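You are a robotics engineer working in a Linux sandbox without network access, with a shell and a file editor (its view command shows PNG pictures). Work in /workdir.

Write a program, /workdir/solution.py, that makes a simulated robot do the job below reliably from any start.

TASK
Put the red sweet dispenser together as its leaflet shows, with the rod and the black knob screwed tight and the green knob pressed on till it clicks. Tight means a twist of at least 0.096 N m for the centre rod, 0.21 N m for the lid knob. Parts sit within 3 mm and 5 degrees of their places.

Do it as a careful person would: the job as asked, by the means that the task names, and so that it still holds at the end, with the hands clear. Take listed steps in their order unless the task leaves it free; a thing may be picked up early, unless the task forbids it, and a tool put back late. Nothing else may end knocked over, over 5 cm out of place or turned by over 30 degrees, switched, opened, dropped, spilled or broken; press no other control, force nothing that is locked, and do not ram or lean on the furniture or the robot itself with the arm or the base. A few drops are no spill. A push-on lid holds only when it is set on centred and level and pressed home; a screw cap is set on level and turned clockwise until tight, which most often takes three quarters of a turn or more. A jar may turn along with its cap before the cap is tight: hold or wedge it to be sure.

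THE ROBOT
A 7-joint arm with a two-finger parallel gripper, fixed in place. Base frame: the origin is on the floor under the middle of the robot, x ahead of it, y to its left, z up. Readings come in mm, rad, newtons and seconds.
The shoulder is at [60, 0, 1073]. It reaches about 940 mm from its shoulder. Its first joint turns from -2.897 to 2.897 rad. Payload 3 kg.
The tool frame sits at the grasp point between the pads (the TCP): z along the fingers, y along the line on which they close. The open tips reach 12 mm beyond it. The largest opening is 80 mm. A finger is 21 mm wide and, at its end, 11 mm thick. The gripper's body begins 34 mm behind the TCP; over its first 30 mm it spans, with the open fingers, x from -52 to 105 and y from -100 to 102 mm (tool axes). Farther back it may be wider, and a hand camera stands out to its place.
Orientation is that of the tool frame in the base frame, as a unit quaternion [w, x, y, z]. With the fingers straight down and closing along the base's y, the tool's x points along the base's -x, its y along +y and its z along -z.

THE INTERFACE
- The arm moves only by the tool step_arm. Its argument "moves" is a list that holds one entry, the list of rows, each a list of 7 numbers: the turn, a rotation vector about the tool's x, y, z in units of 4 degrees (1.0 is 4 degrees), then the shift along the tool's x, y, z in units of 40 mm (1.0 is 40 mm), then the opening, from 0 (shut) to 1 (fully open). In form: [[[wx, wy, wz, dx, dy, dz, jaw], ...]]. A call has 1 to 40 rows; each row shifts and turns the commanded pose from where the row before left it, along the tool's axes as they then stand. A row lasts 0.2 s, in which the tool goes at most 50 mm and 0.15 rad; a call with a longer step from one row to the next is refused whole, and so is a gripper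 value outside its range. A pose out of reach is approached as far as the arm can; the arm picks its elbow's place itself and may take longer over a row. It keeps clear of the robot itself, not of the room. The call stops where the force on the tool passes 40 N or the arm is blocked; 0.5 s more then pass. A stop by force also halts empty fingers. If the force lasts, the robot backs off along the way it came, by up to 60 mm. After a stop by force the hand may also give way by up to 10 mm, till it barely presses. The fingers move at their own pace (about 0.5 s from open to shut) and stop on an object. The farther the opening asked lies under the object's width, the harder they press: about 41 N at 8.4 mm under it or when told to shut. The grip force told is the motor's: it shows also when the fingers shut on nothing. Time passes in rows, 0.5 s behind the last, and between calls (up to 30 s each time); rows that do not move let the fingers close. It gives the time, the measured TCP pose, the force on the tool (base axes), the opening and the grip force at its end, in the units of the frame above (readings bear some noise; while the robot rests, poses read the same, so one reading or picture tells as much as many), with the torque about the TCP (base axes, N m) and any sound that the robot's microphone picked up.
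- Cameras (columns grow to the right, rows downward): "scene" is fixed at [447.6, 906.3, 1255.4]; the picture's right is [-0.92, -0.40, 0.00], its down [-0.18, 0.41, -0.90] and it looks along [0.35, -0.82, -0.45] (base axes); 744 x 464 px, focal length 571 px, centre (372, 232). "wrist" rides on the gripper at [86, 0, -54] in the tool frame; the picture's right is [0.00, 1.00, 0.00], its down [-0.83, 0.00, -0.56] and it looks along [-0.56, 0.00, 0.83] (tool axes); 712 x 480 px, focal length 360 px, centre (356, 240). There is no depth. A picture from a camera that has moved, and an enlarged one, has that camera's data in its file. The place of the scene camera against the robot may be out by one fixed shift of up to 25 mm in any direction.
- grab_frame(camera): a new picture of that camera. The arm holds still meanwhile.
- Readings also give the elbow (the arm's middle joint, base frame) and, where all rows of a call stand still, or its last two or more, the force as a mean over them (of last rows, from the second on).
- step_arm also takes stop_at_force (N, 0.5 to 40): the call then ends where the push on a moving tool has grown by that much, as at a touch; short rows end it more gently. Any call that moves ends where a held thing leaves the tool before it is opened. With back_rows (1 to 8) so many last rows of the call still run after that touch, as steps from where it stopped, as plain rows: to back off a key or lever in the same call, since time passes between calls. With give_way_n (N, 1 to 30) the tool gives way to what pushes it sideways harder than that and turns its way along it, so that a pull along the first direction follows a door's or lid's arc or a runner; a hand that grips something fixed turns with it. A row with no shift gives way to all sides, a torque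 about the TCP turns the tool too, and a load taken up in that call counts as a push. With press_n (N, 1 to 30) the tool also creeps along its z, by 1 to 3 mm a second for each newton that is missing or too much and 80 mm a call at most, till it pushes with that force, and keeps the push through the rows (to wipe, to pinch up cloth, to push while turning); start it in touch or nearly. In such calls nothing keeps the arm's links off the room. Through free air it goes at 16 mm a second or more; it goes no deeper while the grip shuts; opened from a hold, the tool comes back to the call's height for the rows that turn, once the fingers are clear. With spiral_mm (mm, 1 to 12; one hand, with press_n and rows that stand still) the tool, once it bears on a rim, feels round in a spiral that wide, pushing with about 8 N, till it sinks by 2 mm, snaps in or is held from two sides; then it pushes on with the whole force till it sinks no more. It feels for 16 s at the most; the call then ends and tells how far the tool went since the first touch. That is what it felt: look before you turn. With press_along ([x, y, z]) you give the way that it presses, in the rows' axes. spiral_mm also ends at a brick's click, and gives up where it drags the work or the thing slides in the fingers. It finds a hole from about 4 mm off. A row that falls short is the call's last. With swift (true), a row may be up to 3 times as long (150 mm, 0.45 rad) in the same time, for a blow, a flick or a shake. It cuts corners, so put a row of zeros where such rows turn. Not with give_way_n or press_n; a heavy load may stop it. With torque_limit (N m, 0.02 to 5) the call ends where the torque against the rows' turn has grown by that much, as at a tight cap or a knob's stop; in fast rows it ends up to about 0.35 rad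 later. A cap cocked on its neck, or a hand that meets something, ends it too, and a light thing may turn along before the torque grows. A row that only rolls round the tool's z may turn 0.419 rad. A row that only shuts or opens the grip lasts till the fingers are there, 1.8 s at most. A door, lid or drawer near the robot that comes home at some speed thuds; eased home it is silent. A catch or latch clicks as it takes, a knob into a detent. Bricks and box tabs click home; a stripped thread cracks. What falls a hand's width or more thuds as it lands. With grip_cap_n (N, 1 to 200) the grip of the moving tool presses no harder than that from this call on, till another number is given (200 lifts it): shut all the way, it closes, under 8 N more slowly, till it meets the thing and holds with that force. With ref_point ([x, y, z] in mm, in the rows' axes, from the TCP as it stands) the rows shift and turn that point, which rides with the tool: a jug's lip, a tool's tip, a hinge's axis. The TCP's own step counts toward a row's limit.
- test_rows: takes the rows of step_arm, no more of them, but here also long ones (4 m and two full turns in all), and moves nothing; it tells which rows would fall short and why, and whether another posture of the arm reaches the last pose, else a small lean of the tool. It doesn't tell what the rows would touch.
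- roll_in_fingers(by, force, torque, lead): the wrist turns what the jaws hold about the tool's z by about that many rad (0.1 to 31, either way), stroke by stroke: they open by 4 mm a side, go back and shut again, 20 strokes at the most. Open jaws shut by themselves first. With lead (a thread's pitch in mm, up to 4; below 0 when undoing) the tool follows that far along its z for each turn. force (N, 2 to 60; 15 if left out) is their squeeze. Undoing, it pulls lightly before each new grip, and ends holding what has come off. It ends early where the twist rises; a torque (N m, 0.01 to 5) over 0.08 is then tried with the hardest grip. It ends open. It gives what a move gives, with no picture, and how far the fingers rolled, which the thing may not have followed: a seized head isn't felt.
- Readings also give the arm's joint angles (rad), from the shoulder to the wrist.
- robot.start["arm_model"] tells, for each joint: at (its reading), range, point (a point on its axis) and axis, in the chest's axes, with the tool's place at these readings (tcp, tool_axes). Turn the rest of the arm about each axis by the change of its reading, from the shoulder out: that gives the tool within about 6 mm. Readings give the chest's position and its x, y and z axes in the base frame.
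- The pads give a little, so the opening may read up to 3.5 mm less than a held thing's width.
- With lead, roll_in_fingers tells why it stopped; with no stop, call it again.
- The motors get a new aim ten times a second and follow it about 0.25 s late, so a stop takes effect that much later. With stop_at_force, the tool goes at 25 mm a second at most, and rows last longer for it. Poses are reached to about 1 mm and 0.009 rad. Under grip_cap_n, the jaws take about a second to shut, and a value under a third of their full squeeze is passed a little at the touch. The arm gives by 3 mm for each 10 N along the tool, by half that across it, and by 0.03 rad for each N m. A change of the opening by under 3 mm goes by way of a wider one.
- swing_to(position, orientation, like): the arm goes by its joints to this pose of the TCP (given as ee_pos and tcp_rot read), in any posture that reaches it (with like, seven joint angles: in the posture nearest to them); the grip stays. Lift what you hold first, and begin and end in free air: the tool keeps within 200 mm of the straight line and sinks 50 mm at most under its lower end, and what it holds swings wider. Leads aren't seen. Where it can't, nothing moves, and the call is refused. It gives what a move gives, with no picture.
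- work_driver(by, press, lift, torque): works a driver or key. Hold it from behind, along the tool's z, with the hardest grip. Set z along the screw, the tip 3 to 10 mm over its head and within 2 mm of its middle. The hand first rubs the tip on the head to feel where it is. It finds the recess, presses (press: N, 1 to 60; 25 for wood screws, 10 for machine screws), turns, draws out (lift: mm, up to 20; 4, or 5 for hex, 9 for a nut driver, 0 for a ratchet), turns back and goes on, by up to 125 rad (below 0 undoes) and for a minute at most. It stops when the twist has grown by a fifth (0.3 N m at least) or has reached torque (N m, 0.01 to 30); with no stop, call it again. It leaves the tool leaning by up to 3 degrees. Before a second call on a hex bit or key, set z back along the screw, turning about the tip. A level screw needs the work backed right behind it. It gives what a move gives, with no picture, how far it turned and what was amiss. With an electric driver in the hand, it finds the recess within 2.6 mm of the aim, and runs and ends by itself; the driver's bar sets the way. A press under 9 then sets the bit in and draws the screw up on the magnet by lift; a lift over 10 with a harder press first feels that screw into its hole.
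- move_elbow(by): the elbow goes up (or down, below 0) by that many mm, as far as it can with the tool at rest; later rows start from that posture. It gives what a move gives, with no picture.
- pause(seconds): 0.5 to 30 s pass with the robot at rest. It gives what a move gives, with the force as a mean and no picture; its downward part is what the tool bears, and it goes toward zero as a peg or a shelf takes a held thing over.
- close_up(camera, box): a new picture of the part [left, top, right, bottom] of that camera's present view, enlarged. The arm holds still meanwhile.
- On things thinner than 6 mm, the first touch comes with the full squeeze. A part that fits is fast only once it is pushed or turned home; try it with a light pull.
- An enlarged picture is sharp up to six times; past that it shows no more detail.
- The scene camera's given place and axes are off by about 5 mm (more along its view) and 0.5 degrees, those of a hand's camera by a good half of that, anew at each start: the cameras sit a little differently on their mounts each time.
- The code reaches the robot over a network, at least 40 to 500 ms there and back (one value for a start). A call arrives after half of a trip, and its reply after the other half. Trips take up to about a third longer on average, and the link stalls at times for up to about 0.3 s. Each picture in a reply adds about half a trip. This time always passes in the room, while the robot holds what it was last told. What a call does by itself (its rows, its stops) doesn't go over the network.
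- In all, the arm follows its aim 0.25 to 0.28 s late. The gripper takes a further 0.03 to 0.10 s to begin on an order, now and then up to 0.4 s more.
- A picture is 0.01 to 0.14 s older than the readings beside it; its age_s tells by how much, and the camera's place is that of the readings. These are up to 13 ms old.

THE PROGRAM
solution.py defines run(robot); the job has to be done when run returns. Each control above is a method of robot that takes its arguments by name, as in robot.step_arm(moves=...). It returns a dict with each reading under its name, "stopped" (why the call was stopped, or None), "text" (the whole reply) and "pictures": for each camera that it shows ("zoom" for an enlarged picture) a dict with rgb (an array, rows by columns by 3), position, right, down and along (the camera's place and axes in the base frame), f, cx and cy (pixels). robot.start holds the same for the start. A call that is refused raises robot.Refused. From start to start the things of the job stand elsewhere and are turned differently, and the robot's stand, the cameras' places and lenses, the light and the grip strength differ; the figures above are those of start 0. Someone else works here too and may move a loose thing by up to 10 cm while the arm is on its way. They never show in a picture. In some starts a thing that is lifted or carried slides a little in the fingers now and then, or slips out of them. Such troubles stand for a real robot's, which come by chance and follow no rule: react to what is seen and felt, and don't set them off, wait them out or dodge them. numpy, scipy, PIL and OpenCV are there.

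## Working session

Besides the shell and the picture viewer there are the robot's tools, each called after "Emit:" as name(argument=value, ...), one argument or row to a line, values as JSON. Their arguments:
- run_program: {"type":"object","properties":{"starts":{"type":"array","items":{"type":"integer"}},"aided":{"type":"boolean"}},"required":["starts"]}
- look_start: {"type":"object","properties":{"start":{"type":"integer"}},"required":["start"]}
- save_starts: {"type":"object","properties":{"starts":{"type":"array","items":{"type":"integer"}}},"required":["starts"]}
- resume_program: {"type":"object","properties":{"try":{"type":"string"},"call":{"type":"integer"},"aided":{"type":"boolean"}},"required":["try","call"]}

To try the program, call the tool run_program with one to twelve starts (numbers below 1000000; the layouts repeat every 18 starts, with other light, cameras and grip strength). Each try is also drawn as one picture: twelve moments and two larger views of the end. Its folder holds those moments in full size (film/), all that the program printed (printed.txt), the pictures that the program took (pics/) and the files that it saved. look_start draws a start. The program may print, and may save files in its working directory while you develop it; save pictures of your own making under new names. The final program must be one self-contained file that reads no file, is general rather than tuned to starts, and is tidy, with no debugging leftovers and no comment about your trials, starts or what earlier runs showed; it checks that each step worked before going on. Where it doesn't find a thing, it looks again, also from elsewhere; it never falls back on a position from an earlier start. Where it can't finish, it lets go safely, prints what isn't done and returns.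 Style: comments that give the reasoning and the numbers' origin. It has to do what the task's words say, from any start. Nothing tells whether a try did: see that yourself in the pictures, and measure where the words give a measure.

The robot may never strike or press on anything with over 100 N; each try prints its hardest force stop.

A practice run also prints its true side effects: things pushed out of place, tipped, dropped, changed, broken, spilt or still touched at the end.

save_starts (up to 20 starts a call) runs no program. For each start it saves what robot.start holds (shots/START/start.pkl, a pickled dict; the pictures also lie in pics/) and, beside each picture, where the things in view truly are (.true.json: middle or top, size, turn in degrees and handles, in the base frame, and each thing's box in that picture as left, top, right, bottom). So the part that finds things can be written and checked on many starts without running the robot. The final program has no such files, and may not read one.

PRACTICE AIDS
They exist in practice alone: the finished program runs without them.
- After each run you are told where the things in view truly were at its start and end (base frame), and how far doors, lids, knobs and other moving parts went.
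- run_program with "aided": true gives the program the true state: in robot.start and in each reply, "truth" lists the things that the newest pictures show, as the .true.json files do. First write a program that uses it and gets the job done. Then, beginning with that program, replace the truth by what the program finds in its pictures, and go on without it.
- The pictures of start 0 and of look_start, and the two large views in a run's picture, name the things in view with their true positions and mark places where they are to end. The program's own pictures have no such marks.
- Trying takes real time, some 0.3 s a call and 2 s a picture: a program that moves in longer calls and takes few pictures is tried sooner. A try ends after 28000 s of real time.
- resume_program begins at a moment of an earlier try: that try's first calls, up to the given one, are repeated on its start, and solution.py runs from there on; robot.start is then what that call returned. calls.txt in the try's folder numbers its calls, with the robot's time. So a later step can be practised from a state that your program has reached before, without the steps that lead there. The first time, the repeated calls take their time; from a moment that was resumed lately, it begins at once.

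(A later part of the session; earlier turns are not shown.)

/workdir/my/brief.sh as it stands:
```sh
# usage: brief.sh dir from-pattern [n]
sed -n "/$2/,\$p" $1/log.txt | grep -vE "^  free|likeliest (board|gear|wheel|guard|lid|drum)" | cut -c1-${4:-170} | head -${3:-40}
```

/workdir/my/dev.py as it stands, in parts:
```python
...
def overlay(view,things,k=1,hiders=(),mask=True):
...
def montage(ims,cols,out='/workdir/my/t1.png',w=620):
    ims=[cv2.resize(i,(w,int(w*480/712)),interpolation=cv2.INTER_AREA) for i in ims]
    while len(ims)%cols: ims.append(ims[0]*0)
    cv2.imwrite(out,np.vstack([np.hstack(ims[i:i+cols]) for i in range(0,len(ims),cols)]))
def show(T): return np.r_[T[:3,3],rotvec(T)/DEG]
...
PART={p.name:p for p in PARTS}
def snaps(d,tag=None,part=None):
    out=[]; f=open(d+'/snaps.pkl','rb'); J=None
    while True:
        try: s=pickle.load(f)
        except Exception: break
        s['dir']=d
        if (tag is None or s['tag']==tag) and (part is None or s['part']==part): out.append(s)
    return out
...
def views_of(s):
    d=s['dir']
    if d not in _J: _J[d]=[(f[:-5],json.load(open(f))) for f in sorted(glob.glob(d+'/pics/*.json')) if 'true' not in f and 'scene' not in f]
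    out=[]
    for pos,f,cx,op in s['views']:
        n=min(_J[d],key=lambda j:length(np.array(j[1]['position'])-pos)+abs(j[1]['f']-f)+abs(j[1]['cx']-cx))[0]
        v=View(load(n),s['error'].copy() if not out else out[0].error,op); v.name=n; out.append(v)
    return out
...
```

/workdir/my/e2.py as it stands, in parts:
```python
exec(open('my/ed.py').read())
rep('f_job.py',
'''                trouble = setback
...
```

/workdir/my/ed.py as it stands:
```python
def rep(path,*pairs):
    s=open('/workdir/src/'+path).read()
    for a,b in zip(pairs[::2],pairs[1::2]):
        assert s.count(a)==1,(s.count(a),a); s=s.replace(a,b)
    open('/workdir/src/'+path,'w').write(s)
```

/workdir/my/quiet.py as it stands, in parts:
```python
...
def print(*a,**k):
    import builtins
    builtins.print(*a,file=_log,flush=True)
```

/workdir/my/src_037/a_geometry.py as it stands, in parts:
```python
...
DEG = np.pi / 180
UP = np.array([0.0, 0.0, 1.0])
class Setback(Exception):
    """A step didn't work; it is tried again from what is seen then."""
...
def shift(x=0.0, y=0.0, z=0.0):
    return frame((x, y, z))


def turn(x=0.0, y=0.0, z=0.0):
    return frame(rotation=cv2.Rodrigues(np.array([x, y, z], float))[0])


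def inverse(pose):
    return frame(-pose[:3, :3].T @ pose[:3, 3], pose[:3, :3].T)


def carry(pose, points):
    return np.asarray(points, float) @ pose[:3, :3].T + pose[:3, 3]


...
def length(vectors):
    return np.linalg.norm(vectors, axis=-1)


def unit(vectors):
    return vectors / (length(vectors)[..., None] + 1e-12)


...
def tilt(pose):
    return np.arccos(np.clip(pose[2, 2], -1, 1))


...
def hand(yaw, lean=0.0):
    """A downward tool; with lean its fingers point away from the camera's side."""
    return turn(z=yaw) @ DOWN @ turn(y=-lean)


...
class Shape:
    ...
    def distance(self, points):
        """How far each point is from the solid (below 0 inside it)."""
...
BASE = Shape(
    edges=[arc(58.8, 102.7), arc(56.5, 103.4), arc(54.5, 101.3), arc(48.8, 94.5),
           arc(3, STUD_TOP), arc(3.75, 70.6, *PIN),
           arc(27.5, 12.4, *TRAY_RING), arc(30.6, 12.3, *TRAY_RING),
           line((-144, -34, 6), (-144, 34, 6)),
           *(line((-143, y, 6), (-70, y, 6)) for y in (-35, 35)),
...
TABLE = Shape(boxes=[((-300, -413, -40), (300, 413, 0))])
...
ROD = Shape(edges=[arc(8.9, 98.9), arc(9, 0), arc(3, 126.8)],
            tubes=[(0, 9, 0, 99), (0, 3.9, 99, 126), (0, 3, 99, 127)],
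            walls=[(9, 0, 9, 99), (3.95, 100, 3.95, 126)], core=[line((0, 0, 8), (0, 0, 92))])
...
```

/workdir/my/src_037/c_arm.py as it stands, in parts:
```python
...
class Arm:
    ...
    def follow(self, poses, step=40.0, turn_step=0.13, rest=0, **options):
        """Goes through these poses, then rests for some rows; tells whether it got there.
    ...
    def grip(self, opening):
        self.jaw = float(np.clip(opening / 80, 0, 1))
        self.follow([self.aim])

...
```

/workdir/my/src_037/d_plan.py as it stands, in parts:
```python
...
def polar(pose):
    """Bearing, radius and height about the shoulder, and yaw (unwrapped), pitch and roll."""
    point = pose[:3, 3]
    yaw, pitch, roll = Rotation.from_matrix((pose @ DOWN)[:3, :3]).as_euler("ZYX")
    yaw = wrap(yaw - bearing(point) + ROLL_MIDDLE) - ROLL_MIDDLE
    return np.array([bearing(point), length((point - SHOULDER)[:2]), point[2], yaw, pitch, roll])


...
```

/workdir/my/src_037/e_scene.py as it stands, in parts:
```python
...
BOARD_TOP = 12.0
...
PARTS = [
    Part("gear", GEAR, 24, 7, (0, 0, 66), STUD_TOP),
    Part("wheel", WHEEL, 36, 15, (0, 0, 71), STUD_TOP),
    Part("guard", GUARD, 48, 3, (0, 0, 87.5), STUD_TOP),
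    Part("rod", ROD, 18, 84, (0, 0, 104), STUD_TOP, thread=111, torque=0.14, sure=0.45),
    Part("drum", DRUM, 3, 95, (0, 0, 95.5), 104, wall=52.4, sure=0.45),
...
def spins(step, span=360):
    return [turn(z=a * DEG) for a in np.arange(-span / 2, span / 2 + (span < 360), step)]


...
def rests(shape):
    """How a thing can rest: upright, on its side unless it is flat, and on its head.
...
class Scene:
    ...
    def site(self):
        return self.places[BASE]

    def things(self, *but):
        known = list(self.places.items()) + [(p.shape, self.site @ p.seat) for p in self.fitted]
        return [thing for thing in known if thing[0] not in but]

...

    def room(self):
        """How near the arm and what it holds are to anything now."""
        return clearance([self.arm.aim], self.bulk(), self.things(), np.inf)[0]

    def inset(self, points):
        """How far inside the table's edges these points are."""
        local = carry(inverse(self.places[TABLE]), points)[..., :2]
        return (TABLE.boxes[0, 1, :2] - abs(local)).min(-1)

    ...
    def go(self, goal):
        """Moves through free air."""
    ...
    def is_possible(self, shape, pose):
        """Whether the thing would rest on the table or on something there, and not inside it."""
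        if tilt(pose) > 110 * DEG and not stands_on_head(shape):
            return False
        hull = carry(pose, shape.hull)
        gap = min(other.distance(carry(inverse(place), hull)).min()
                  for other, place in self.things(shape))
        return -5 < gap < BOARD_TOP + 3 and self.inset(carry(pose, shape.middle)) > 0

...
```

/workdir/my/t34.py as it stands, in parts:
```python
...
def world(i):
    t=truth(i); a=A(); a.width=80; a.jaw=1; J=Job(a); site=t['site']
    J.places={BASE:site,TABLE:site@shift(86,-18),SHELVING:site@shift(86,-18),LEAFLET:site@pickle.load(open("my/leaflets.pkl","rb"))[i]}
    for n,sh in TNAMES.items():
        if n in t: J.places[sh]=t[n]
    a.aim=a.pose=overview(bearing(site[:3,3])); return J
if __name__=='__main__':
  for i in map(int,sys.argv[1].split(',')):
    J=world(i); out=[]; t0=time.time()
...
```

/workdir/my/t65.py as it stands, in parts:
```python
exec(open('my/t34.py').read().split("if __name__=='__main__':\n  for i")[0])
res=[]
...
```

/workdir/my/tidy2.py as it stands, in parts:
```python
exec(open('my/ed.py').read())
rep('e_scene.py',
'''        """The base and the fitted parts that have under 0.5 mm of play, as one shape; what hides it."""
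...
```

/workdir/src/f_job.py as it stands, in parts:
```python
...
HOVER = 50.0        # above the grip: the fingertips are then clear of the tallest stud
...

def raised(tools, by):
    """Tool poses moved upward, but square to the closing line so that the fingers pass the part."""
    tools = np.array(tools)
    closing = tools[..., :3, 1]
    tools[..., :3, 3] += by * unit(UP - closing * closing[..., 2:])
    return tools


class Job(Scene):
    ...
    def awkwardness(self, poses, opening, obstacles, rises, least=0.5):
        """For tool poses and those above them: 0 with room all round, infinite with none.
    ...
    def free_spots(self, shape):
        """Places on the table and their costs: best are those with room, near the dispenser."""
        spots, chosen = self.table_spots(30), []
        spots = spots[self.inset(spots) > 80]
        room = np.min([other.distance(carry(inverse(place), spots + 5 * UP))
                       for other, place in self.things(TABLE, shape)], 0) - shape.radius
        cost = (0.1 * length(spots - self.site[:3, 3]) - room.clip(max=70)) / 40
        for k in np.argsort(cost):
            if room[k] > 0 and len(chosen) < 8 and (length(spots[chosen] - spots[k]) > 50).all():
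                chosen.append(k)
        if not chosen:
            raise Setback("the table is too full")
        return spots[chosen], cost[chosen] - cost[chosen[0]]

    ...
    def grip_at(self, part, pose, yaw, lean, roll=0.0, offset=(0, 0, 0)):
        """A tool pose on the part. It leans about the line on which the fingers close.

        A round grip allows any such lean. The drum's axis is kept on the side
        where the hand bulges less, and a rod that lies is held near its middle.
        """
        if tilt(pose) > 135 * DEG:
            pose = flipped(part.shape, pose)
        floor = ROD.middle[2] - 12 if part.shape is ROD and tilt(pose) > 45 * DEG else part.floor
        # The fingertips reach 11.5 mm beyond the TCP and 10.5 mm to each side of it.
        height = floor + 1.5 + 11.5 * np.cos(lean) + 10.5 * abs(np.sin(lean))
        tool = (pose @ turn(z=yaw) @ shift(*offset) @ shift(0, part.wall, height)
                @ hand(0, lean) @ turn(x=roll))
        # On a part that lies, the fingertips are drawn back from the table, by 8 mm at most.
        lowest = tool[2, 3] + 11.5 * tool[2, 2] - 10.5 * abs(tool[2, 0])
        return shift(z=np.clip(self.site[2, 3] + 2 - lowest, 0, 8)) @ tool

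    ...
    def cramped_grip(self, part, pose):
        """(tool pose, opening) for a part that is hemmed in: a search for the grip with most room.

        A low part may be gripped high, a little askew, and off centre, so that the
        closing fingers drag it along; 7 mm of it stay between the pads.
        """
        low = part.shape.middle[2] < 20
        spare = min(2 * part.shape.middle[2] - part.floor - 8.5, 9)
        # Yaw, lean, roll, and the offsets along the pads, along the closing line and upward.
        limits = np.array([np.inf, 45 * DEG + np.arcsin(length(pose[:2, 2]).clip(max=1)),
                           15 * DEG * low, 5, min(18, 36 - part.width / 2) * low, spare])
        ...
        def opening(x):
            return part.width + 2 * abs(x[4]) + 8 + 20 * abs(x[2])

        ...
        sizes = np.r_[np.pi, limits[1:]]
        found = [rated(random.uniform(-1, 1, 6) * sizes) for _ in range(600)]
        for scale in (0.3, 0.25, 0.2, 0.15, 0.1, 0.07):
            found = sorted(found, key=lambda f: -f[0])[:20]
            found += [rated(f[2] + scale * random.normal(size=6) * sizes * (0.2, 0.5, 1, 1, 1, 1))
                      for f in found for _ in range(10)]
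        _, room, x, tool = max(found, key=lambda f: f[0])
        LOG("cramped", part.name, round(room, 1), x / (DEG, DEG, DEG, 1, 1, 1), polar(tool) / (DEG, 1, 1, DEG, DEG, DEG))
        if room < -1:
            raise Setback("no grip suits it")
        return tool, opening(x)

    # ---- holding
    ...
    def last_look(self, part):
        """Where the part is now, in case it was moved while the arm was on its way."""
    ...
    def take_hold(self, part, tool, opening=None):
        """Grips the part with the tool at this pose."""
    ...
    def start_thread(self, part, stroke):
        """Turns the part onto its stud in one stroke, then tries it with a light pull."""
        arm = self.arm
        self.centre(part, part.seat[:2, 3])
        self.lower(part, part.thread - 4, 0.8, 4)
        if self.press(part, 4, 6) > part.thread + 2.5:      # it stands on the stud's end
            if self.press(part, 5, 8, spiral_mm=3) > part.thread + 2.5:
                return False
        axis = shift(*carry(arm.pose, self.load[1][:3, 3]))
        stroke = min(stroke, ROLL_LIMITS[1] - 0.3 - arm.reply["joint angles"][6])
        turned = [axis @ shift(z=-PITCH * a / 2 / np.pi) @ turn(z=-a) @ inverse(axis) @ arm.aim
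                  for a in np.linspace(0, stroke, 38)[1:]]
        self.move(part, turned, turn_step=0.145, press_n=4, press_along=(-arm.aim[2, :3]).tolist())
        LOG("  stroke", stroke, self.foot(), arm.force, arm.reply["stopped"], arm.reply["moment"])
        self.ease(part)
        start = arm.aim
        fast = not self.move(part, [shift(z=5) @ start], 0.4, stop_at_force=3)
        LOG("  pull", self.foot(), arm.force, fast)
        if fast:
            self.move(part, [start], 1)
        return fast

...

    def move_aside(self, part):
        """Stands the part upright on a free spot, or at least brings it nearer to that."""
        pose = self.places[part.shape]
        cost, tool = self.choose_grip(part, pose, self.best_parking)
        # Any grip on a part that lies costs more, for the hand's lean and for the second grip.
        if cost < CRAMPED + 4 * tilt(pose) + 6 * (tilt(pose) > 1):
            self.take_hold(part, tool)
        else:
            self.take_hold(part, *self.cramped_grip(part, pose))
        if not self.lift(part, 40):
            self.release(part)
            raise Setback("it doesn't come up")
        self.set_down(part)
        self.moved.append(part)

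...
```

Emit:
run_program(
  starts=[122,123,124,125,126,127,128,129,130,131,132,133],
  aided=true,
)

```text
start 122: the program ran to its end; ended at 889 s after 333 calls; force stops 0; side effects: none; picture: runs/043_start122/film.png
truly, at the start (base frame, mm): drive gear middle [600.0, -141.0, 750.0], turned 33.0 degrees; portion wheel middle [571.0, 358.0, 753.0], turned -177.0 degrees; guard plate middle [609.0, 202.0, 747.0], turned 60.0 degrees; dispenser drum middle [808.0, 353.0, 795.0], turned 101.0 degrees; dispenser lid middle [763.0, 200.0, 752.0], turned -86.0 degrees; catch cup middle [649.0, -246.0, 757.0], turned -103.0 degrees; centre rod middle [743.0, -288.0, 816.0], turned -85.0 degrees; lid knob middle [793.0, 77.0, 750.0], turned 47.0 degrees; turning knob middle [824.0, -230.0, 752.0], turned 71.0 degrees; dispenser base middle [644.0, 31.0, 795.0], turned -90.0 degrees
truly, at the end (base frame, mm): portion wheel middle [683.0, 55.0, 824.0], turned 163.0 degrees; guard plate middle [671.0, 55.0, 835.0], turned -90.0 degrees; dispenser drum middle [683.0, 55.0, 891.0], turned 41.0 degrees; dispenser lid middle [683.0, 55.0, 952.0], turned -106.0 degrees; catch cup middle [573.0, 56.0, 765.0], turned -83.0 degrees; centre rod middle [683.0, 55.0, 908.0], turned 32.0 degrees; lid knob middle [683.0, 55.0, 974.0], turned -161.0 degrees; turning knob middle [683.0, -39.0, 812.0], turned -179.0 degrees; dispenser base middle [644.0, 31.0, 795.0], turned -90.0 degrees
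Setback with the guard: it isn't where it was.
The dispenser is put together.

start 123: the program ran to its end; ended at 1210 s after 408 calls; force stops 0; side effects: none; picture: runs/043_start123/film.png
truly, at the start (base frame, mm): drive gear middle [405.0, 225.0, 750.0], turned 107.0 degrees; portion wheel middle [-15.0, 694.0, 753.0], turned -39.0 degrees; guard plate middle [118.0, 607.0, 747.0], turned 112.0 degrees; dispenser drum middle [88.0, 808.0, 795.0], turned 154.0 degrees; dispenser lid middle [206.0, 715.0, 752.0], turned -51.0 degrees; catch cup middle [290.0, 304.0, 757.0], turned 57.0 degrees; centre rod middle [533.0, 370.0, 816.0], turned -59.0 degrees; lid knob middle [555.0, 336.0, 756.0], turned -45.0 degrees; turning knob middle [465.0, 495.0, 764.0], turned 148.0 degrees; dispenser base middle [257.0, 513.0, 795.0], turned -45.0 degrees; peg board middle [503.0, 419.0, 754.0], turned -59.0 degrees
truly, at the end (base frame, mm): drive gear middle [268.0, 558.0, 816.0], turned 141.0 degrees; portion wheel middle [268.0, 558.0, 824.0], turned -13.0 degrees; guard plate middle [260.0, 549.0, 835.0], turned -45.0 degrees; dispenser drum middle [268.0, 557.0, 891.0], turned 118.0 degrees; dispenser lid middle [267.0, 557.0, 952.0], turned -153.0 degrees; catch cup middle [190.0, 479.0, 765.0], turned 67.0 degrees; centre rod middle [267.0, 557.0, 908.0], turned 62.0 degrees; lid knob middle [267.0, 557.0, 974.0], turned 154.0 degrees; turning knob middle [334.0, 491.0, 812.0], turned 172.0 degrees; dispenser base middle [257.0, 513.0, 795.0], turned -45.0 degrees; peg board middle [502.0, 420.0, 754.0], turned -59.0 degrees
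Setback with the black knob: it can't be gripped as its seat needs.
The dispenser is put together.

start 124: the program ran to its end; ended at 1092 s after 398 calls; force stops 0; side effects: none; picture: runs/043_start124/film.png
truly, at the start (base frame, mm): drive gear middle [438.0, 429.0, 750.0], turned -28.0 degrees; portion wheel middle [-27.0, 757.0, 753.0], turned -70.0 degrees; guard plate middle [149.0, 630.0, 747.0], turned -159.0 degrees; dispenser drum middle [122.0, 817.0, 795.0], turned -34.0 degrees; dispenser lid middle [251.0, 750.0, 752.0], turned -45.0 degrees; catch cup middle [484.0, 336.0, 757.0], turned -28.0 degrees; centre rod middle [578.0, 459.0, 816.0], turned -45.0 degrees; lid knob middle [564.0, 412.0, 756.0], turned 58.0 degrees; turning knob middle [301.0, 329.0, 752.0], turned -63.0 degrees; dispenser base middle [292.0, 548.0, 795.0], turned -45.0 degrees; peg board middle [537.0, 500.0, 754.0], turned -45.0 degrees; dispenser leaflet middle [502.0, 748.0, 873.0], turned -46.0 degrees
truly, at the end (base frame, mm): portion wheel middle [303.0, 593.0, 824.0], turned -66.0 degrees; guard plate middle [294.0, 585.0, 835.0], turned -45.0 degrees; dispenser drum middle [302.0, 593.0, 891.0], turned -77.0 degrees; dispenser lid middle [303.0, 593.0, 952.0], turned -144.0 degrees; catch cup middle [225.0, 515.0, 765.0], turned -13.0 degrees; centre rod middle [303.0, 593.0, 908.0], turned 80.0 degrees; lid knob middle [303.0, 593.0, 974.0], turned -47.0 degrees; turning knob middle [369.0, 526.0, 812.0], turned -78.0 degrees; dispenser base middle [292.0, 548.0, 795.0], turned -45.0 degrees
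Setback with the black knob: it can't be gripped as its seat needs.
The dispenser is put together.

start 125: the program ran to its end; ended at 831 s after 330 calls; force stops 0; side effects: none; picture: runs/043_start125/film.png
truly, at the start (base frame, mm): drive gear middle [213.0, -408.0, 750.0], turned 102.0 degrees; portion wheel middle [713.0, 46.0, 753.0], turned 48.0 degrees; guard plate middle [624.0, -28.0, 747.0], turned -63.0 degrees; dispenser drum middle [807.0, -95.0, 795.0], turned 63.0 degrees; dispenser lid middle [715.0, -216.0, 752.0], turned -135.0 degrees; catch cup middle [417.0, -512.0, 757.0], turned 67.0 degrees; centre rod middle [283.0, -514.0, 816.0], turned -125.0 degrees; lid knob middle [396.0, -181.0, 750.0], turned -26.0 degrees; turning knob middle [344.0, -582.0, 752.0], turned 56.0 degrees; dispenser base middle [513.0, -257.0, 795.0], turned -135.0 degrees
truly, at the end (base frame, mm): drive gear middle [557.0, -267.0, 816.0], turned 148.0 degrees; portion wheel middle [558.0, -267.0, 824.0], turned 32.0 degrees; guard plate middle [550.0, -259.0, 835.0], turned -135.0 degrees; dispenser drum middle [557.0, -267.0, 891.0], turned 36.0 degrees; dispenser lid middle [557.0, -267.0, 952.0], turned -150.0 degrees; catch cup middle [479.0, -190.0, 765.0], turned 102.0 degrees; centre rod middle [557.0, -267.0, 908.0], turned -62.0 degrees; lid knob middle [557.0, -267.0, 974.0], turned 134.0 degrees; turning knob middle [491.0, -333.0, 812.0], turned -139.0 degrees; dispenser base middle [513.0, -256.0, 795.0], turned -135.0 degrees; peg board middle [317.0, -467.0, 754.0], turned -125.0 degrees
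The dispenser is put together.

start 126: the program ran to its end; ended at 760 s after 223 calls; force stops 0; side effects: none; picture: runs/043_start126/film.png
truly, at the start (base frame, mm): drive gear middle [660.0, -276.0, 750.0], turned -153.0 degrees; portion wheel middle [608.0, 404.0, 753.0], turned -157.0 degrees; guard plate middle [628.0, 247.0, 747.0], turned -129.0 degrees; dispenser drum middle [860.0, 402.0, 795.0], turned -66.0 degrees; dispenser lid middle [808.0, 253.0, 752.0], turned -90.0 degrees; catch cup middle [638.0, -147.0, 757.0], turned -160.0 degrees; centre rod middle [846.0, -200.0, 816.0], turned -83.0 degrees; lid knob middle [853.0, 14.0, 750.0], turned -159.0 degrees; turning knob middle [718.0, -184.0, 752.0], turned -17.0 degrees; dispenser base middle [694.0, 81.0, 795.0], turned -90.0 degrees
truly, at the end (base frame, mm): portion wheel middle [733.0, 105.0, 824.0], turned 180.0 degrees; guard plate middle [720.0, 105.0, 835.0], turned -90.0 degrees; dispenser drum middle [860.0, 402.0, 795.0], turned -66.0 degrees; dispenser lid middle [808.0, 253.0, 752.0], turned -90.0 degrees; catch cup middle [638.0, -147.0, 757.0], turned -160.0 degrees; centre rod middle [684.0, -26.0, 749.0], turned -111.0 degrees; lid knob middle [639.0, 236.0, 750.0], turned 141.0 degrees; turning knob middle [718.0, -184.0, 752.0], turned -17.0 degrees; dispenser base middle [694.0, 81.0, 795.0], turned -90.0 degrees
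Setback with the wheel: it isn't where it was.
Setback with the rod: the held thing left the tool; the commanded pose is now the measured one.
Setback with the rod: no grip suits it.
Setback with the rod: no grip suits it.
Setback with the rod: no grip suits it.
Setback with the rod: no grip suits it.
Setback with the rod: no grip suits it.
Setback with the rod: no grip suits it.
Setback with the rod: no grip suits it.
Setback with the rod: no grip suits it.
Setback with the rod: no grip suits it.
Not done: rod, drum, lid, black knob, green knob, cup (10 setbacks with the rod).

start 127: the program ran to its end; ended at 862 s after 355 calls; force stops 0; side effects: none; picture: runs/043_start127/film.png
truly, at the start (base frame, mm): drive gear middle [592.0, -215.0, 750.0], turned 85.0 degrees; portion wheel middle [565.0, 394.0, 753.0], turned -167.0 degrees; guard plate middle [489.0, 240.0, 747.0], turned 118.0 degrees; dispenser drum middle [834.0, 360.0, 795.0], turned -113.0 degrees; dispenser lid middle [653.0, 223.0, 752.0], turned -124.0 degrees; catch cup middle [474.0, -155.0, 757.0], turned 50.0 degrees; centre rod middle [712.0, -238.0, 816.0], turned -77.0 degrees; lid knob middle [706.0, -330.0, 750.0], turned 166.0 degrees; turning knob middle [646.0, -322.0, 752.0], turned -113.0 degrees; dispenser base middle [594.0, 31.0, 795.0], turned -90.0 degrees; peg board middle [699.0, -182.0, 754.0], turned -77.0 degrees
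truly, at the end (base frame, mm): drive gear middle [634.0, 56.0, 816.0], turned 115.0 degrees; portion wheel middle [633.0, 56.0, 824.0], turned 163.0 degrees; guard plate middle [621.0, 56.0, 835.0], turned -90.0 degrees; dispenser drum middle [634.0, 55.0, 891.0], turned -162.0 degrees; dispenser lid middle [633.0, 56.0, 952.0], turned -64.0 degrees; catch cup middle [523.0, 55.0, 765.0], turned 80.0 degrees; centre rod middle [633.0, 55.0, 908.0], turned 46.0 degrees; lid knob middle [633.0, 55.0, 974.0], turned 5.0 degrees; turning knob middle [633.0, -39.0, 812.0], turned 67.0 degrees; dispenser base middle [594.0, 32.0, 795.0], turned -90.0 degrees
Setback with the guard: it isn't where it was.
Setback with the black knob: it slipped out of the fingers.
The dispenser is put together.

start 128: the program ran to its end; ended at 885 s after 363 calls; force stops 0; side effects: none; picture: runs/043_start128/film.png
truly, at the start (base frame, mm): drive gear middle [484.0, 304.0, 750.0], turned -84.0 degrees; portion wheel middle [133.0, 743.0, 753.0], turned -146.0 degrees; guard plate middle [174.0, 586.0, 747.0], turned -124.0 degrees; dispenser drum middle [243.0, 834.0, 795.0], turned 122.0 degrees; dispenser lid middle [312.0, 690.0, 752.0], turned -37.0 degrees; catch cup middle [589.0, 243.0, 757.0], turned -117.0 degrees; centre rod middle [660.0, 298.0, 816.0], turned -46.0 degrees; lid knob middle [665.0, 399.0, 750.0], turned 4.0 degrees; turning knob middle [562.0, 489.0, 752.0], turned -146.0 degrees; peg board middle [620.0, 339.0, 754.0], turned -46.0 degrees; dispenser base middle [363.0, 477.0, 795.0], turned -45.0 degrees
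truly, at the end (base frame, mm): portion wheel middle [373.0, 522.0, 824.0], turned -151.0 degrees; guard plate middle [365.0, 514.0, 835.0], turned -45.0 degrees; dispenser drum middle [373.0, 522.0, 891.0], turned 67.0 degrees; dispenser lid middle [373.0, 522.0, 952.0], turned -56.0 degrees; catch cup middle [295.0, 444.0, 765.0], turned -26.0 degrees; centre rod middle [373.0, 522.0, 908.0], turned 38.0 degrees; lid knob middle [373.0, 522.0, 974.0], turned 178.0 degrees; turning knob middle [440.0, 455.0, 812.0], turned 154.0 degrees; dispenser base middle [363.0, 477.0, 795.0], turned -45.0 degrees
Setback with the lid: it slipped out of the fingers.
Setback with the green knob: the held thing left the tool; the commanded pose is now the measured one.
The dispenser is put together.

start 129: the program ran to its end; ended at 791 s after 305 calls; force stops 0; side effects: none; picture: runs/043_start129/film.png
truly, at the start (base frame, mm): drive gear middle [314.0, -445.0, 750.0], turned 68.0 degrees; portion wheel middle [625.0, -34.0, 753.0], turned 7.0 degrees; guard plate middle [540.0, -131.0, 747.0], turned 138.0 degrees; dispenser drum middle [834.0, -241.0, 795.0], turned -126.0 degrees; dispenser lid middle [641.0, -220.0, 752.0], turned -46.0 degrees; catch cup middle [217.0, -507.0, 757.0], turned 70.0 degrees; centre rod middle [396.0, -644.0, 816.0], turned -134.0 degrees; lid knob middle [304.0, -576.0, 750.0], turned -160.0 degrees; turning knob middle [325.0, -704.0, 752.0], turned -88.0 degrees
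truly, at the end (base frame, mm): drive gear middle [522.0, -374.0, 816.0], turned 82.0 degrees; portion wheel middle [522.0, -373.0, 824.0], turned -28.0 degrees; guard plate middle [514.0, -364.0, 835.0], turned -135.0 degrees; dispenser drum middle [522.0, -373.0, 891.0], turned -171.0 degrees; dispenser lid middle [522.0, -373.0, 952.0], turned -61.0 degrees; catch cup middle [445.0, -295.0, 765.0], turned 104.0 degrees; centre rod middle [522.0, -373.0, 908.0], turned -14.0 degrees; lid knob middle [522.0, -373.0, 974.0], turned 28.0 degrees; turning knob middle [455.0, -440.0, 812.0], turned 67.0 degrees; dispenser base middle [477.0, -363.0, 795.0], turned -135.0 degrees
The dispenser is put together.

start 130: the program ran to its end; ended at 818 s after 342 calls; force stops 0; side effects: none; picture: runs/043_start130/film.png
truly, at the start (base frame, mm): drive gear middle [626.0, 84.0, 750.0], turned 20.0 degrees; portion wheel middle [280.0, 399.0, 753.0], turned 20.0 degrees; guard plate middle [387.0, 285.0, 747.0], turned -132.0 degrees; dispenser drum middle [373.0, 528.0, 795.0], turned -85.0 degrees; dispenser lid middle [477.0, 399.0, 752.0], turned 137.0 degrees; catch cup middle [705.0, -64.0, 757.0], turned -91.0 degrees; centre rod middle [781.0, 114.0, 816.0], turned -48.0 degrees; lid knob middle [537.0, 47.0, 750.0], turned 122.0 degrees; turning knob middle [867.0, 31.0, 752.0], turned -17.0 degrees; dispenser base middle [504.0, 194.0, 795.0], turned -45.0 degrees; dispenser leaflet middle [715.0, 411.0, 873.0], turned -45.0 degrees
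truly, at the end (base frame, mm): drive gear middle [515.0, 239.0, 816.0], turned -55.0 degrees; portion wheel middle [515.0, 239.0, 824.0], turned -15.0 degrees; guard plate middle [506.0, 231.0, 835.0], turned -45.0 degrees; dispenser drum middle [515.0, 239.0, 891.0], turned -110.0 degrees; dispenser lid middle [515.0, 239.0, 952.0], turned 93.0 degrees; catch cup middle [438.0, 163.0, 765.0], turned -59.0 degrees; centre rod middle [515.0, 239.0, 908.0], turned 63.0 degrees; lid knob middle [515.0, 239.0, 974.0], turned -119.0 degrees; turning knob middle [581.0, 173.0, 812.0], turned 147.0 degrees; dispenser base middle [504.0, 194.0, 795.0], turned -45.0 degrees; dispenser leaflet middle [715.0, 411.0, 873.0], turned -45.0 degrees
Setback with the black knob: the fingers met something.
Setback with the cup: stopped in row 5: the held thing left the tool; the commanded pose is now the measured one.
The dispenser is put together.

start 131: the program ran to its end; ended at 870 s after 338 calls; force stops 0; side effects: none; picture: runs/043_start131/film.png
truly, at the start (base frame, mm): drive gear middle [427.0, 326.0, 750.0], turned 57.0 degrees; portion wheel middle [35.0, 653.0, 753.0], turned 54.0 degrees; guard plate middle [142.0, 560.0, 747.0], turned -54.0 degrees; dispenser drum middle [139.0, 799.0, 795.0], turned 167.0 degrees; dispenser lid middle [256.0, 687.0, 752.0], turned -55.0 degrees; catch cup middle [545.0, 299.0, 757.0], turned -21.0 degrees; centre rod middle [585.0, 407.0, 816.0], turned -53.0 degrees; lid knob middle [516.0, 375.0, 750.0], turned -68.0 degrees; turning knob middle [544.0, 199.0, 752.0], turned -123.0 degrees; dispenser base middle [327.0, 513.0, 795.0], turned -45.0 degrees
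truly, at the end (base frame, mm): portion wheel middle [338.0, 557.0, 824.0], turned 22.0 degrees; guard plate middle [330.0, 549.0, 835.0], turned -45.0 degrees; dispenser drum middle [338.0, 558.0, 891.0], turned 132.0 degrees; dispenser lid middle [338.0, 557.0, 952.0], turned -70.0 degrees; catch cup middle [260.0, 479.0, 765.0], turned 64.0 degrees; centre rod middle [338.0, 557.0, 908.0], turned 67.0 degrees; lid knob middle [338.0, 557.0, 974.0], turned 79.0 degrees; turning knob middle [404.0, 491.0, 812.0], turned -8.0 degrees; dispenser base middle [327.0, 512.0, 795.0], turned -45.0 degrees
Setback with the gear: it isn't where it was.
The dispenser is put together.

start 132: the program ran to its end; ended at 959 s after 384 calls; force stops 0; side effects: none; picture: runs/043_start132/film.png
truly, at the start (base frame, mm): drive gear middle [387.0, 346.0, 750.0], turned -163.0 degrees; portion wheel middle [42.0, 650.0, 753.0], turned -45.0 degrees; guard plate middle [149.0, 567.0, 747.0], turned -56.0 degrees; dispenser drum middle [144.0, 789.0, 795.0], turned 120.0 degrees; dispenser lid middle [278.0, 704.0, 752.0], turned -45.0 degrees; catch cup middle [495.0, 262.0, 757.0], turned 48.0 degrees; centre rod middle [649.0, 358.0, 816.0], turned -42.0 degrees; lid knob middle [698.0, 383.0, 750.0], turned -84.0 degrees; turning knob middle [394.0, 651.0, 752.0], turned -109.0 degrees; dispenser base middle [327.0, 513.0, 795.0], turned -45.0 degrees; peg board middle [606.0, 397.0, 754.0], turned -42.0 degrees
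truly, at the end (base frame, mm): portion wheel middle [338.0, 557.0, 824.0], turned -69.0 degrees; guard plate middle [330.0, 548.0, 835.0], turned -45.0 degrees; dispenser drum middle [338.0, 558.0, 891.0], turned 94.0 degrees; dispenser lid middle [338.0, 558.0, 952.0], turned -129.0 degrees; catch cup middle [261.0, 479.0, 765.0], turned 83.0 degrees; centre rod middle [338.0, 557.0, 908.0], turned 47.0 degrees; lid knob middle [338.0, 557.0, 974.0], turned 6.0 degrees; turning knob middle [405.0, 491.0, 812.0], turned -86.0 degrees; dispenser base middle [327.0, 513.0, 795.0], turned -45.0 degrees
Setback with the black knob: it can't be gripped as its seat needs.
Setback with the black knob: it isn't where it was.
The dispenser is put together.

start 133: the program ran to its end; ended at 824 s after 331 calls; force stops 0; side effects: none; picture: runs/043_start133/film.png
truly, at the start (base frame, mm): drive gear middle [494.0, 282.0, 750.0], turned 68.0 degrees; portion wheel middle [106.0, 698.0, 753.0], turned 88.0 degrees; guard plate middle [197.0, 577.0, 747.0], turned 11.0 degrees; dispenser drum middle [262.0, 853.0, 795.0], turned -32.0 degrees; dispenser lid middle [349.0, 723.0, 752.0], turned -34.0 degrees; catch cup middle [575.0, 194.0, 757.0], turned -133.0 degrees; centre rod middle [676.0, 356.0, 816.0], turned -44.0 degrees; lid knob middle [567.0, 352.0, 750.0], turned 28.0 degrees; turning knob middle [750.0, 416.0, 752.0], turned -125.0 degrees; dispenser base middle [398.0, 513.0, 795.0], turned -45.0 degrees
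truly, at the end (base frame, mm): portion wheel middle [409.0, 558.0, 824.0], turned 53.0 degrees; guard plate middle [400.0, 549.0, 835.0], turned -45.0 degrees; dispenser drum middle [409.0, 557.0, 891.0], turned -68.0 degrees; dispenser lid middle [409.0, 557.0, 952.0], turned -129.0 degrees; catch cup middle [332.0, 480.0, 765.0], turned -97.0 degrees; centre rod middle [409.0, 557.0, 908.0], turned 74.0 degrees; lid knob middle [409.0, 557.0, 974.0], turned -144.0 degrees; turning knob middle [475.0, 491.0, 812.0], turned 40.0 degrees; dispenser base middle [398.0, 513.0, 795.0], turned -45.0 degrees
Setback with the drum: it isn't where it was.
The dispenser is put together.
```

```bash
cd /workdir; sh my/brief.sh runs/043_start126 "inspect rod" 22 190; cat > my/t72.py <<'EOF'
exec(open('my/dev.py').read())
S=snaps('runs/043_start126','inspect','rod'); s=S[-1]
print(show(inverse(s['places']['base'])@s['pose']), carry(inverse(s['places']['base'])@s['pose'],[(0,0,0),(0,0,127)]))
montage([overlay(v,[(ROD,s['pose'])]) for v in views_of(s)][:3],3,w=500)
EOF
OMP_NUM_THREADS=1 python3 my/t72.py
```

```text
inspect rod 0.64 0.75 [ 112.46 -305.11   12.  ] 0 true[ 0.5  0.7 -0.3]
grip rod best_seating 0.86 [-14.33 810.75 850.4    4.33  -5.     0.  ]
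last look 0.81 [ 0.08 -0.25  0.  ] true[ 0.4  1.  -0.3]
gripped 17.2 21.5 [ 0.3   0.46 -0.46] [-1.09 -0.06  0.78  0.01 -0.07 -0.12]
  in hand [0.7  0.76 0.76] [ 0. -0.  0.  0.  0.  0.] true[0.7 0.7 0.8] 
    [163 swing_to] None ['heard: thud']
    [164 swing_to] the held thing left the tool; the commanded pose is now the measured one []
  joints differ [ 0.16  0.52 -0.    1.51 -0.02  1.2  -3.33] [-0.11, 0.476, 0.051, 1.595, 0.072, 1.084, -1.759]
SETBACK rod the held thing left the tool; the commanded pose is now the measured one 0.0 [   5.85 -137.04  255.73] 385.9
  likeliest rod [(0.7, [11.0, -152.0, 9.0], 90), (0.68, [10.0, -153.0, 9.0], 90), (0.53, [-4.0, -270.0, 0.0], 0)]
inspect rod 0.3 0.73 [   9.33 -152.76    9.  ] 90 true[ 1.4 -0.  -0.5] tilt 90
grip rod best_parking inf False
cramped rod -6.4 [160.34 -86.94   0.    -1.6    0.     0.  ] [ -2.33 622.93 753.87 -19.37  -2.88  19.69]
SETBACK rod no grip suits it 79.5 [ -89.78 -128.88  186.88] 403.3
  likeliest rod [(0.46, [-83.0, -137.0, 0.0], 0), (0.46, [-83.0, -137.0, 0.0], 0), (0.45, [-88.0, -122.0, 0.0], 0)]
inspect rod 0.66 0.7 [   9.47 -152.73    9.  ] 90 true[ 1.3  0.  -0.5] tilt 90
grip rod best_parking inf False
cramped rod -6.2 [-13.79  59.29   0.    -0.35   0.     3.78] [ -2.17 615.66 757.34 153.49  29.73 -15.93]
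SETBACK rod no grip suits it 79.5 [-61.4  -92.18 186.7 ] 440.8
  likeliest rod [(0.41, [-77.0, -242.0, 0.0], 0), (0.39, [-80.0, -144.0, 0.0], 0), (0.38, [67.0, -103.0, 0.0], 0)]
inspect rod 0.74 0.74 [   9.3  -152.76    9.  ] 90 true[ 1.5 -0.  -0.5] tilt 90
grip rod best_parking inf False
[   9.65 -153.03    9.   -115.98   21.21  115.98] [[   9.65 -153.03    9.  ]
 [-109.12 -108.08    9.  ]]
```

View /workdir/my/t1.png

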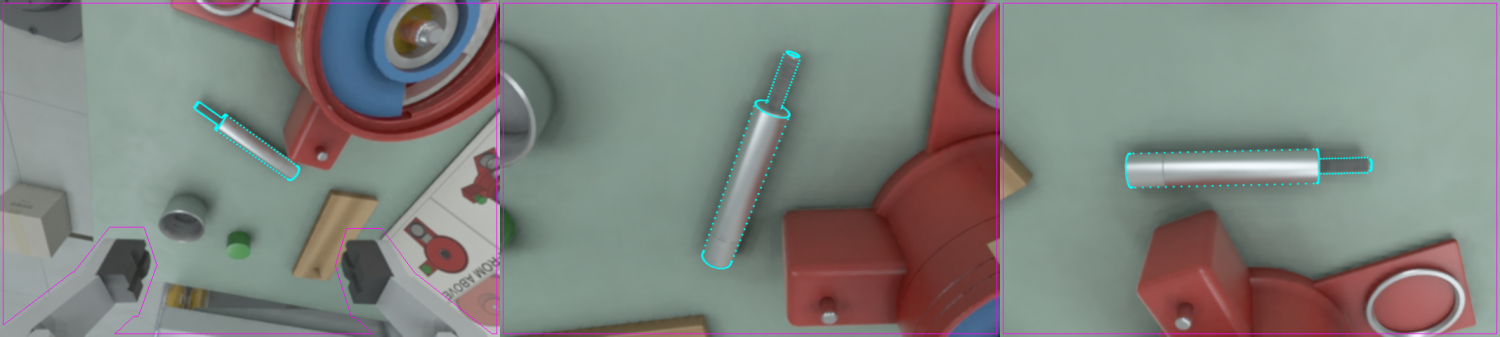

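```bash
cd /workdir; cp -r src my/src_043; cat > my/e3.py <<'EOF'
exec(open('my/ed.py').read())
rep('e_scene.py',
'''    def room(self):
''','''    def gap(self, points, *but):
        """How far each point is from the nearest thing."""
        return np.min([shape.distance(carry(inverse(pose), points))
                       for shape, pose in self.things(*but)], 0)

    def room(self):
''',
'''        hull = carry(pose, shape.hull)
        gap = min(other.distance(carry(inverse(place), hull)).min()
                  for other, place in self.things(shape))
''','''        gap = self.gap(carry(pose, shape.hull), shape).min()
''')
rep('f_job.py',
'''        room = np.min([other.distance(carry(inverse(place), spots + 5 * UP))
                       for other, place in self.things(TABLE, shape)], 0) - shape.radius
''','''        room = self.gap(spots + 5 * UP, TABLE, shape) - shape.radius
''',
'''def raised(tools, by):
''','''def tip_depth(lean):
    """How far below the TCP the fingertips end: they reach 11.5 mm beyond it and 10.5 mm aside."""
    return 11.5 * np.cos(lean) + 10.5 * abs(np.sin(lean))


def raised(tools, by):
''',
'''        # The fingertips reach 11.5 mm beyond the TCP and 10.5 mm to each side of it.
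        height = floor + 1.5 + 11.5 * np.cos(lean) + 10.5 * abs(np.sin(lean))
''','''        height = floor + 1.5 + tip_depth(lean)
''',
'''        """(tool pose, opening) for a part that is hemmed in: a search for the grip with most room.
''','''        """(room, tool pose, opening) of the grip with most room on a part that is hemmed in.
''',
'''        if room < -1:
            raise Setback("no grip suits it")
        return tool, opening(x)
''','''        return room, tool, opening(x)

    def choose_push(self, part, pose):
        """(tool pose, shift) of the push with shut fingers that gains the part most room, or None.

        It is pushed through its middle, and squarely if it lies, so that it goes about straight.
        """
        shape, others = part.shape, self.things(part.shape)
        hull, middle = carry(pose, shape.hull), carry(pose, shape.middle)
        floor = hull[:, 2].min()
        if floor > self.site[2, 3] + BOARD_TOP + 3:     # from higher up it would fall
            return None
        best, best_gain = None, 0.0
        for spin in spins(90 if 45 * DEG < tilt(pose) < 135 * DEG else 20):
            course = turn(z=np.arctan2(pose[1, 2], pose[0, 2])) @ spin
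            way = course[:3, 0]
            steps = np.arange(0, 101, 10)[:, None] * way
            gaps = self.gap(hull + steps[:, None] + UP, TABLE, shape).min(1)
            # What counts is the room at the height of the hand's body, up to half its length.
            rooms = self.gap(middle + steps + 60 * UP, TABLE, shape).clip(max=110)
            if rooms.max() - rooms[0] < best_gain:
                continue
            behind = shift(*middle[:2], floor + 2.5) @ course @ shift(((hull - middle) @ way).min())
            sides = list(itertools.product(range(0, 360, 90), (0, -20, 20), range(-30, 61, 15),
                                           (16, 24, 32)))
            tools = np.array([behind @ shift(-back, 0, tip_depth(lean * DEG))
                              @ hand((side + askew) * DEG, lean * DEG)
                              for side, askew, lean, back in sides])
            backs = np.array(sides)[:, 3]
            cost = (self.awkwardness(tools, 0, self.things(), (0, 20, HOVER))
                    + abs(np.array(sides)) @ (0, 0.05, 0.01, 0.03))
            for step, gap, room in zip(steps, gaps, rooms):
                live = np.flatnonzero(np.isfinite(cost))
                if not len(live) or gap < min(gaps[0], 3) - 1.5 or self.inset(middle + step) < 50:
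                    break
                # The fingers stand about 12 mm behind the part once they touch it.
                moves = step + (backs[live, None] - 12) * way
                ends = [shift(*move) @ tool for move, tool in zip(moves, tools[live])]
                cost[live] = np.maximum(cost[live], self.awkwardness(ends, 0, others, (0, HOVER)))
                k = cost[live].argmin()
                gain = room - rooms[0] - 3 * cost[live[k]]
                if gain > best_gain:
                    best, best_gain = (tools[live[k]], moves[k]), gain
        LOG("push", part.name, round(best_gain, 1), best and (polar(best[0]) / (DEG, 1, 1, DEG, DEG, DEG), best[1] @ self.site[:3, :3]))
        return best
''',
'''    def move_aside(self, part):
''','''    def push_clear(self, part, tool, move):
        """Pushes the part over the table; it takes 2 N at most, and the dispenser four times that."""
        arm, shape = self.arm, part.shape
        self.go(raised(tool, HOVER))
        self.last_look(part)
        arm.grip(0)
        start = arm.aim
        if arm.follow([raised(tool, 25), tool], 4, stop_at_force=4):
            arm.follow([shift(*move) @ tool], 4, stop_at_force=4)
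            gone = (arm.pose - tool)[:3, 3] @ move / (move @ move)
            self.places[shape] = shift(*gone * move) @ self.places[shape]
            LOG("  pushed", gone, arm.force, arm.reply["stopped"])
            arm.follow([shift(*-3 * unit(move)) @ arm.aim], 4)
        arm.follow([raised(arm.aim, HOVER)], 5, stop_at_force=8)

    def move_aside(self, part):
''',
'''            self.take_hold(part, *self.cramped_grip(part, pose))
''','''            room, tool, opening = self.cramped_grip(part, pose)
            if room < 2 and (push := self.choose_push(part, pose)):
                self.push_clear(part, *push)
                raise Setback("it was hemmed in")
            if room < -1:
                raise Setback("no grip suits it")
            self.take_hold(part, tool, opening)
''')
rep('f_job.py','''        start = arm.aim
        if arm.follow([raised(tool, 25), tool], 4, stop_at_force=4):''','''        if arm.follow([raised(tool, 25), tool], 4, stop_at_force=4):''')
EOF
python3 my/e3.py; head -22 my/t34.py | cut -c1-200
cat > my/t73.py <<'EOF'
# random rests of a part near the dispenser: grip, push or nothing?
exec(open('my/t34.py').read().split("if __name__=='__main__':\n  for i")[0])
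LOG=lambda *a:None
name,seed,N=sys.argv[1],int(sys.argv[2]),int(sys.argv[3]); p=PART[name]; rng=np.random.default_rng(seed); import collections; T=collections.Counter(); keep=[]
for n in range(N):
    i=int(rng.integers(18)); J=world(i); J.fitted=PARTS[:PARTS.index(p)]
    for q in J.fitted: J.places.pop(q.shape,None)
    while True:
        R=rests(p.shape); xy=rng.uniform((-190,-220),(170,120))
        pose=J.site@shift(*xy)@turn(z=rng.uniform(0,7))@R[min(1,len(R)-1) if p.shape is ROD else rng.integers(min(2,len(R)))]
        hull=carry(pose,p.shape.hull)+UP*.5
        if J.gap(hull,TABLE,p.shape).min()>0 and J.inset(hull).min()>0 and BASE.distance(carry(inverse(J.site),hull)).min()<45: break
    J.places[p.shape]=pose; out=[]; t0=time.time(); first=pose
    for k in range(4):
        room,tool,op=J.cramped_grip(p,pose)
        if room>=2: out.append('grip'); break
        push=J.choose_push(p,pose)
        if not push: out.append('tight' if room>=-1 else 'NONE'); break
        out.append('push'); pose=J.places[p.shape]=shift(*push[1]-6*unit(push[1]))@pose
    T[' '.join(out)]+=1; keep.append((i,first,out))
    if out[-1]!='grip': print(i,out,round(room,1),carry(inverse(J.site)@first,[(0,0,0),2*p.shape.middle])[:,:2].round().tolist(),round(tilt(first)/DEG),round(time.time()-t0),flush=True)
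print(name,dict(T)); pickle.dump(keep,open('my/hem_%s_%d.pkl'%(name,seed),'wb'))
EOF
export OMP_NUM_THREADS=1 OPENBLAS_NUM_THREADS=1; (timeout 550 python3 -u my/t73.py rod 1 40 > my/o1.txt 2>&1 &) ; timeout 550 python3 -u my/t73.py rod 2 40 > my/o2.txt 2>&1; sleep 20; cat my/o1.txt my/o2.txt
```

```text
exec(open('my/dev.py').read())
import time
LOG=lambda *a: None
class A: pass
def world(i):
    t=truth(i); a=A(); a.width=80; a.jaw=1; J=Job(a); site=t['site']
    J.places={BASE:site,TABLE:site@shift(86,-18),SHELVING:site@shift(86,-18),LEAFLET:site@pickle.load(open("my/leaflets.pkl","rb"))[i]}
    for n,sh in TNAMES.items():
        if n in t: J.places[sh]=t[n]
    a.aim=a.pose=overview(bearing(site[:3,3])); return J
if __name__=='__main__':
  for i in map(int,sys.argv[1].split(',')):
    J=world(i); out=[]; t0=time.time()
    for k,p in enumerate(PARTS):
        if p.shape is ROD: out.append('shut:%s'%[q.name for q in PARTS[k+1:] if J.shut_in(q)])
        if p.shape in J.places:
            pose=J.places[p.shape]; c,tool=J.choose_grip(p,pose,J.best_seating)
            if tool is None:
                c,tool=J.choose_grip(p,pose,J.best_parking); out.append('%s PARK %.1f'%(p.name[:3],c))
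            else:
                g=inverse(pose)@tool; c2,seat,st=J.best_seating(p,g)
                w=route(J.arm.aim,raised(tool,HOVER),hand_points(80),J.things())
8 ['NONE'] -14.9 [[-134.0, -46.0], [-22.0, -106.0]] 90 15
2 ['NONE'] -2.8 [[142.0, -109.0], [19.0, -141.0]] 90 18
10 ['NONE'] -7.3 [[60.0, 57.0], [150.0, -32.0]] 90 17
9 ['NONE'] -12.0 [[147.0, -119.0], [104.0, 0.0]] 90 18
0 ['NONE'] -10.0 [[46.0, 73.0], [-79.0, 96.0]] 90 18
2 ['NONE'] -18.2 [[53.0, 101.0], [125.0, -3.0]] 90 16
17 ['tight'] 1.5 [[53.0, -70.0], [132.0, -170.0]] 90 15
9 ['NONE'] -1.3 [[133.0, -181.0], [15.0, -132.0]] 90 18
4 ['NONE'] -10.9 [[150.0, 85.0], [90.0, -27.0]] 90 18
17 ['push', 'NONE'] -4.4 [[122.0, -87.0], [8.0, -143.0]] 90 35
16 ['push', 'NONE'] -12.5 [[114.0, -73.0], [4.0, -136.0]] 90 33
1 ['NONE'] -9.9 [[73.0, -144.0], [98.0, -19.0]] 90 18
3 ['NONE'] -20.8 [[104.0, 34.0], [56.0, -83.0]] 90 15
9 ['NONE'] -4.6 [[-144.0, 62.0], [-30.0, 117.0]] 90 18
5 ['NONE'] -8.8 [[41.0, -115.0], [150.0, -49.0]] 90 15
1 ['NONE'] -18.6 [[110.0, 31.0], [146.0, -91.0]] 90 16
11 ['NONE'] -12.4 [[-39.0, -164.0], [54.0, -79.0]] 90 16
8 ['NONE'] -16.8 [[-151.0, -28.0], [-43.0, -95.0]] 90 15
8 ['NONE'] -2.3 [[123.0, -107.0], [1.0, -141.0]] 90 18
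8 ['NONE'] -16.9 [[123.0, -69.0], [72.0, 47.0]] 90 19
11 ['NONE'] -2.9 [[90.0, -33.0], [74.0, -159.0]] 90 21
3 ['NONE'] -11.4 [[139.0, 24.0], [42.0, 106.0]] 90 18
7 ['NONE'] -15.9 [[70.0, -112.0], [-57.0, -117.0]] 90 18
14 ['tight'] 1.1 [[-206.0, 48.0], [-80.0, 66.0]] 90 18
17 ['tight'] 1.9 [[-203.0, -15.0], [-111.0, 72.0]] 90 17
```

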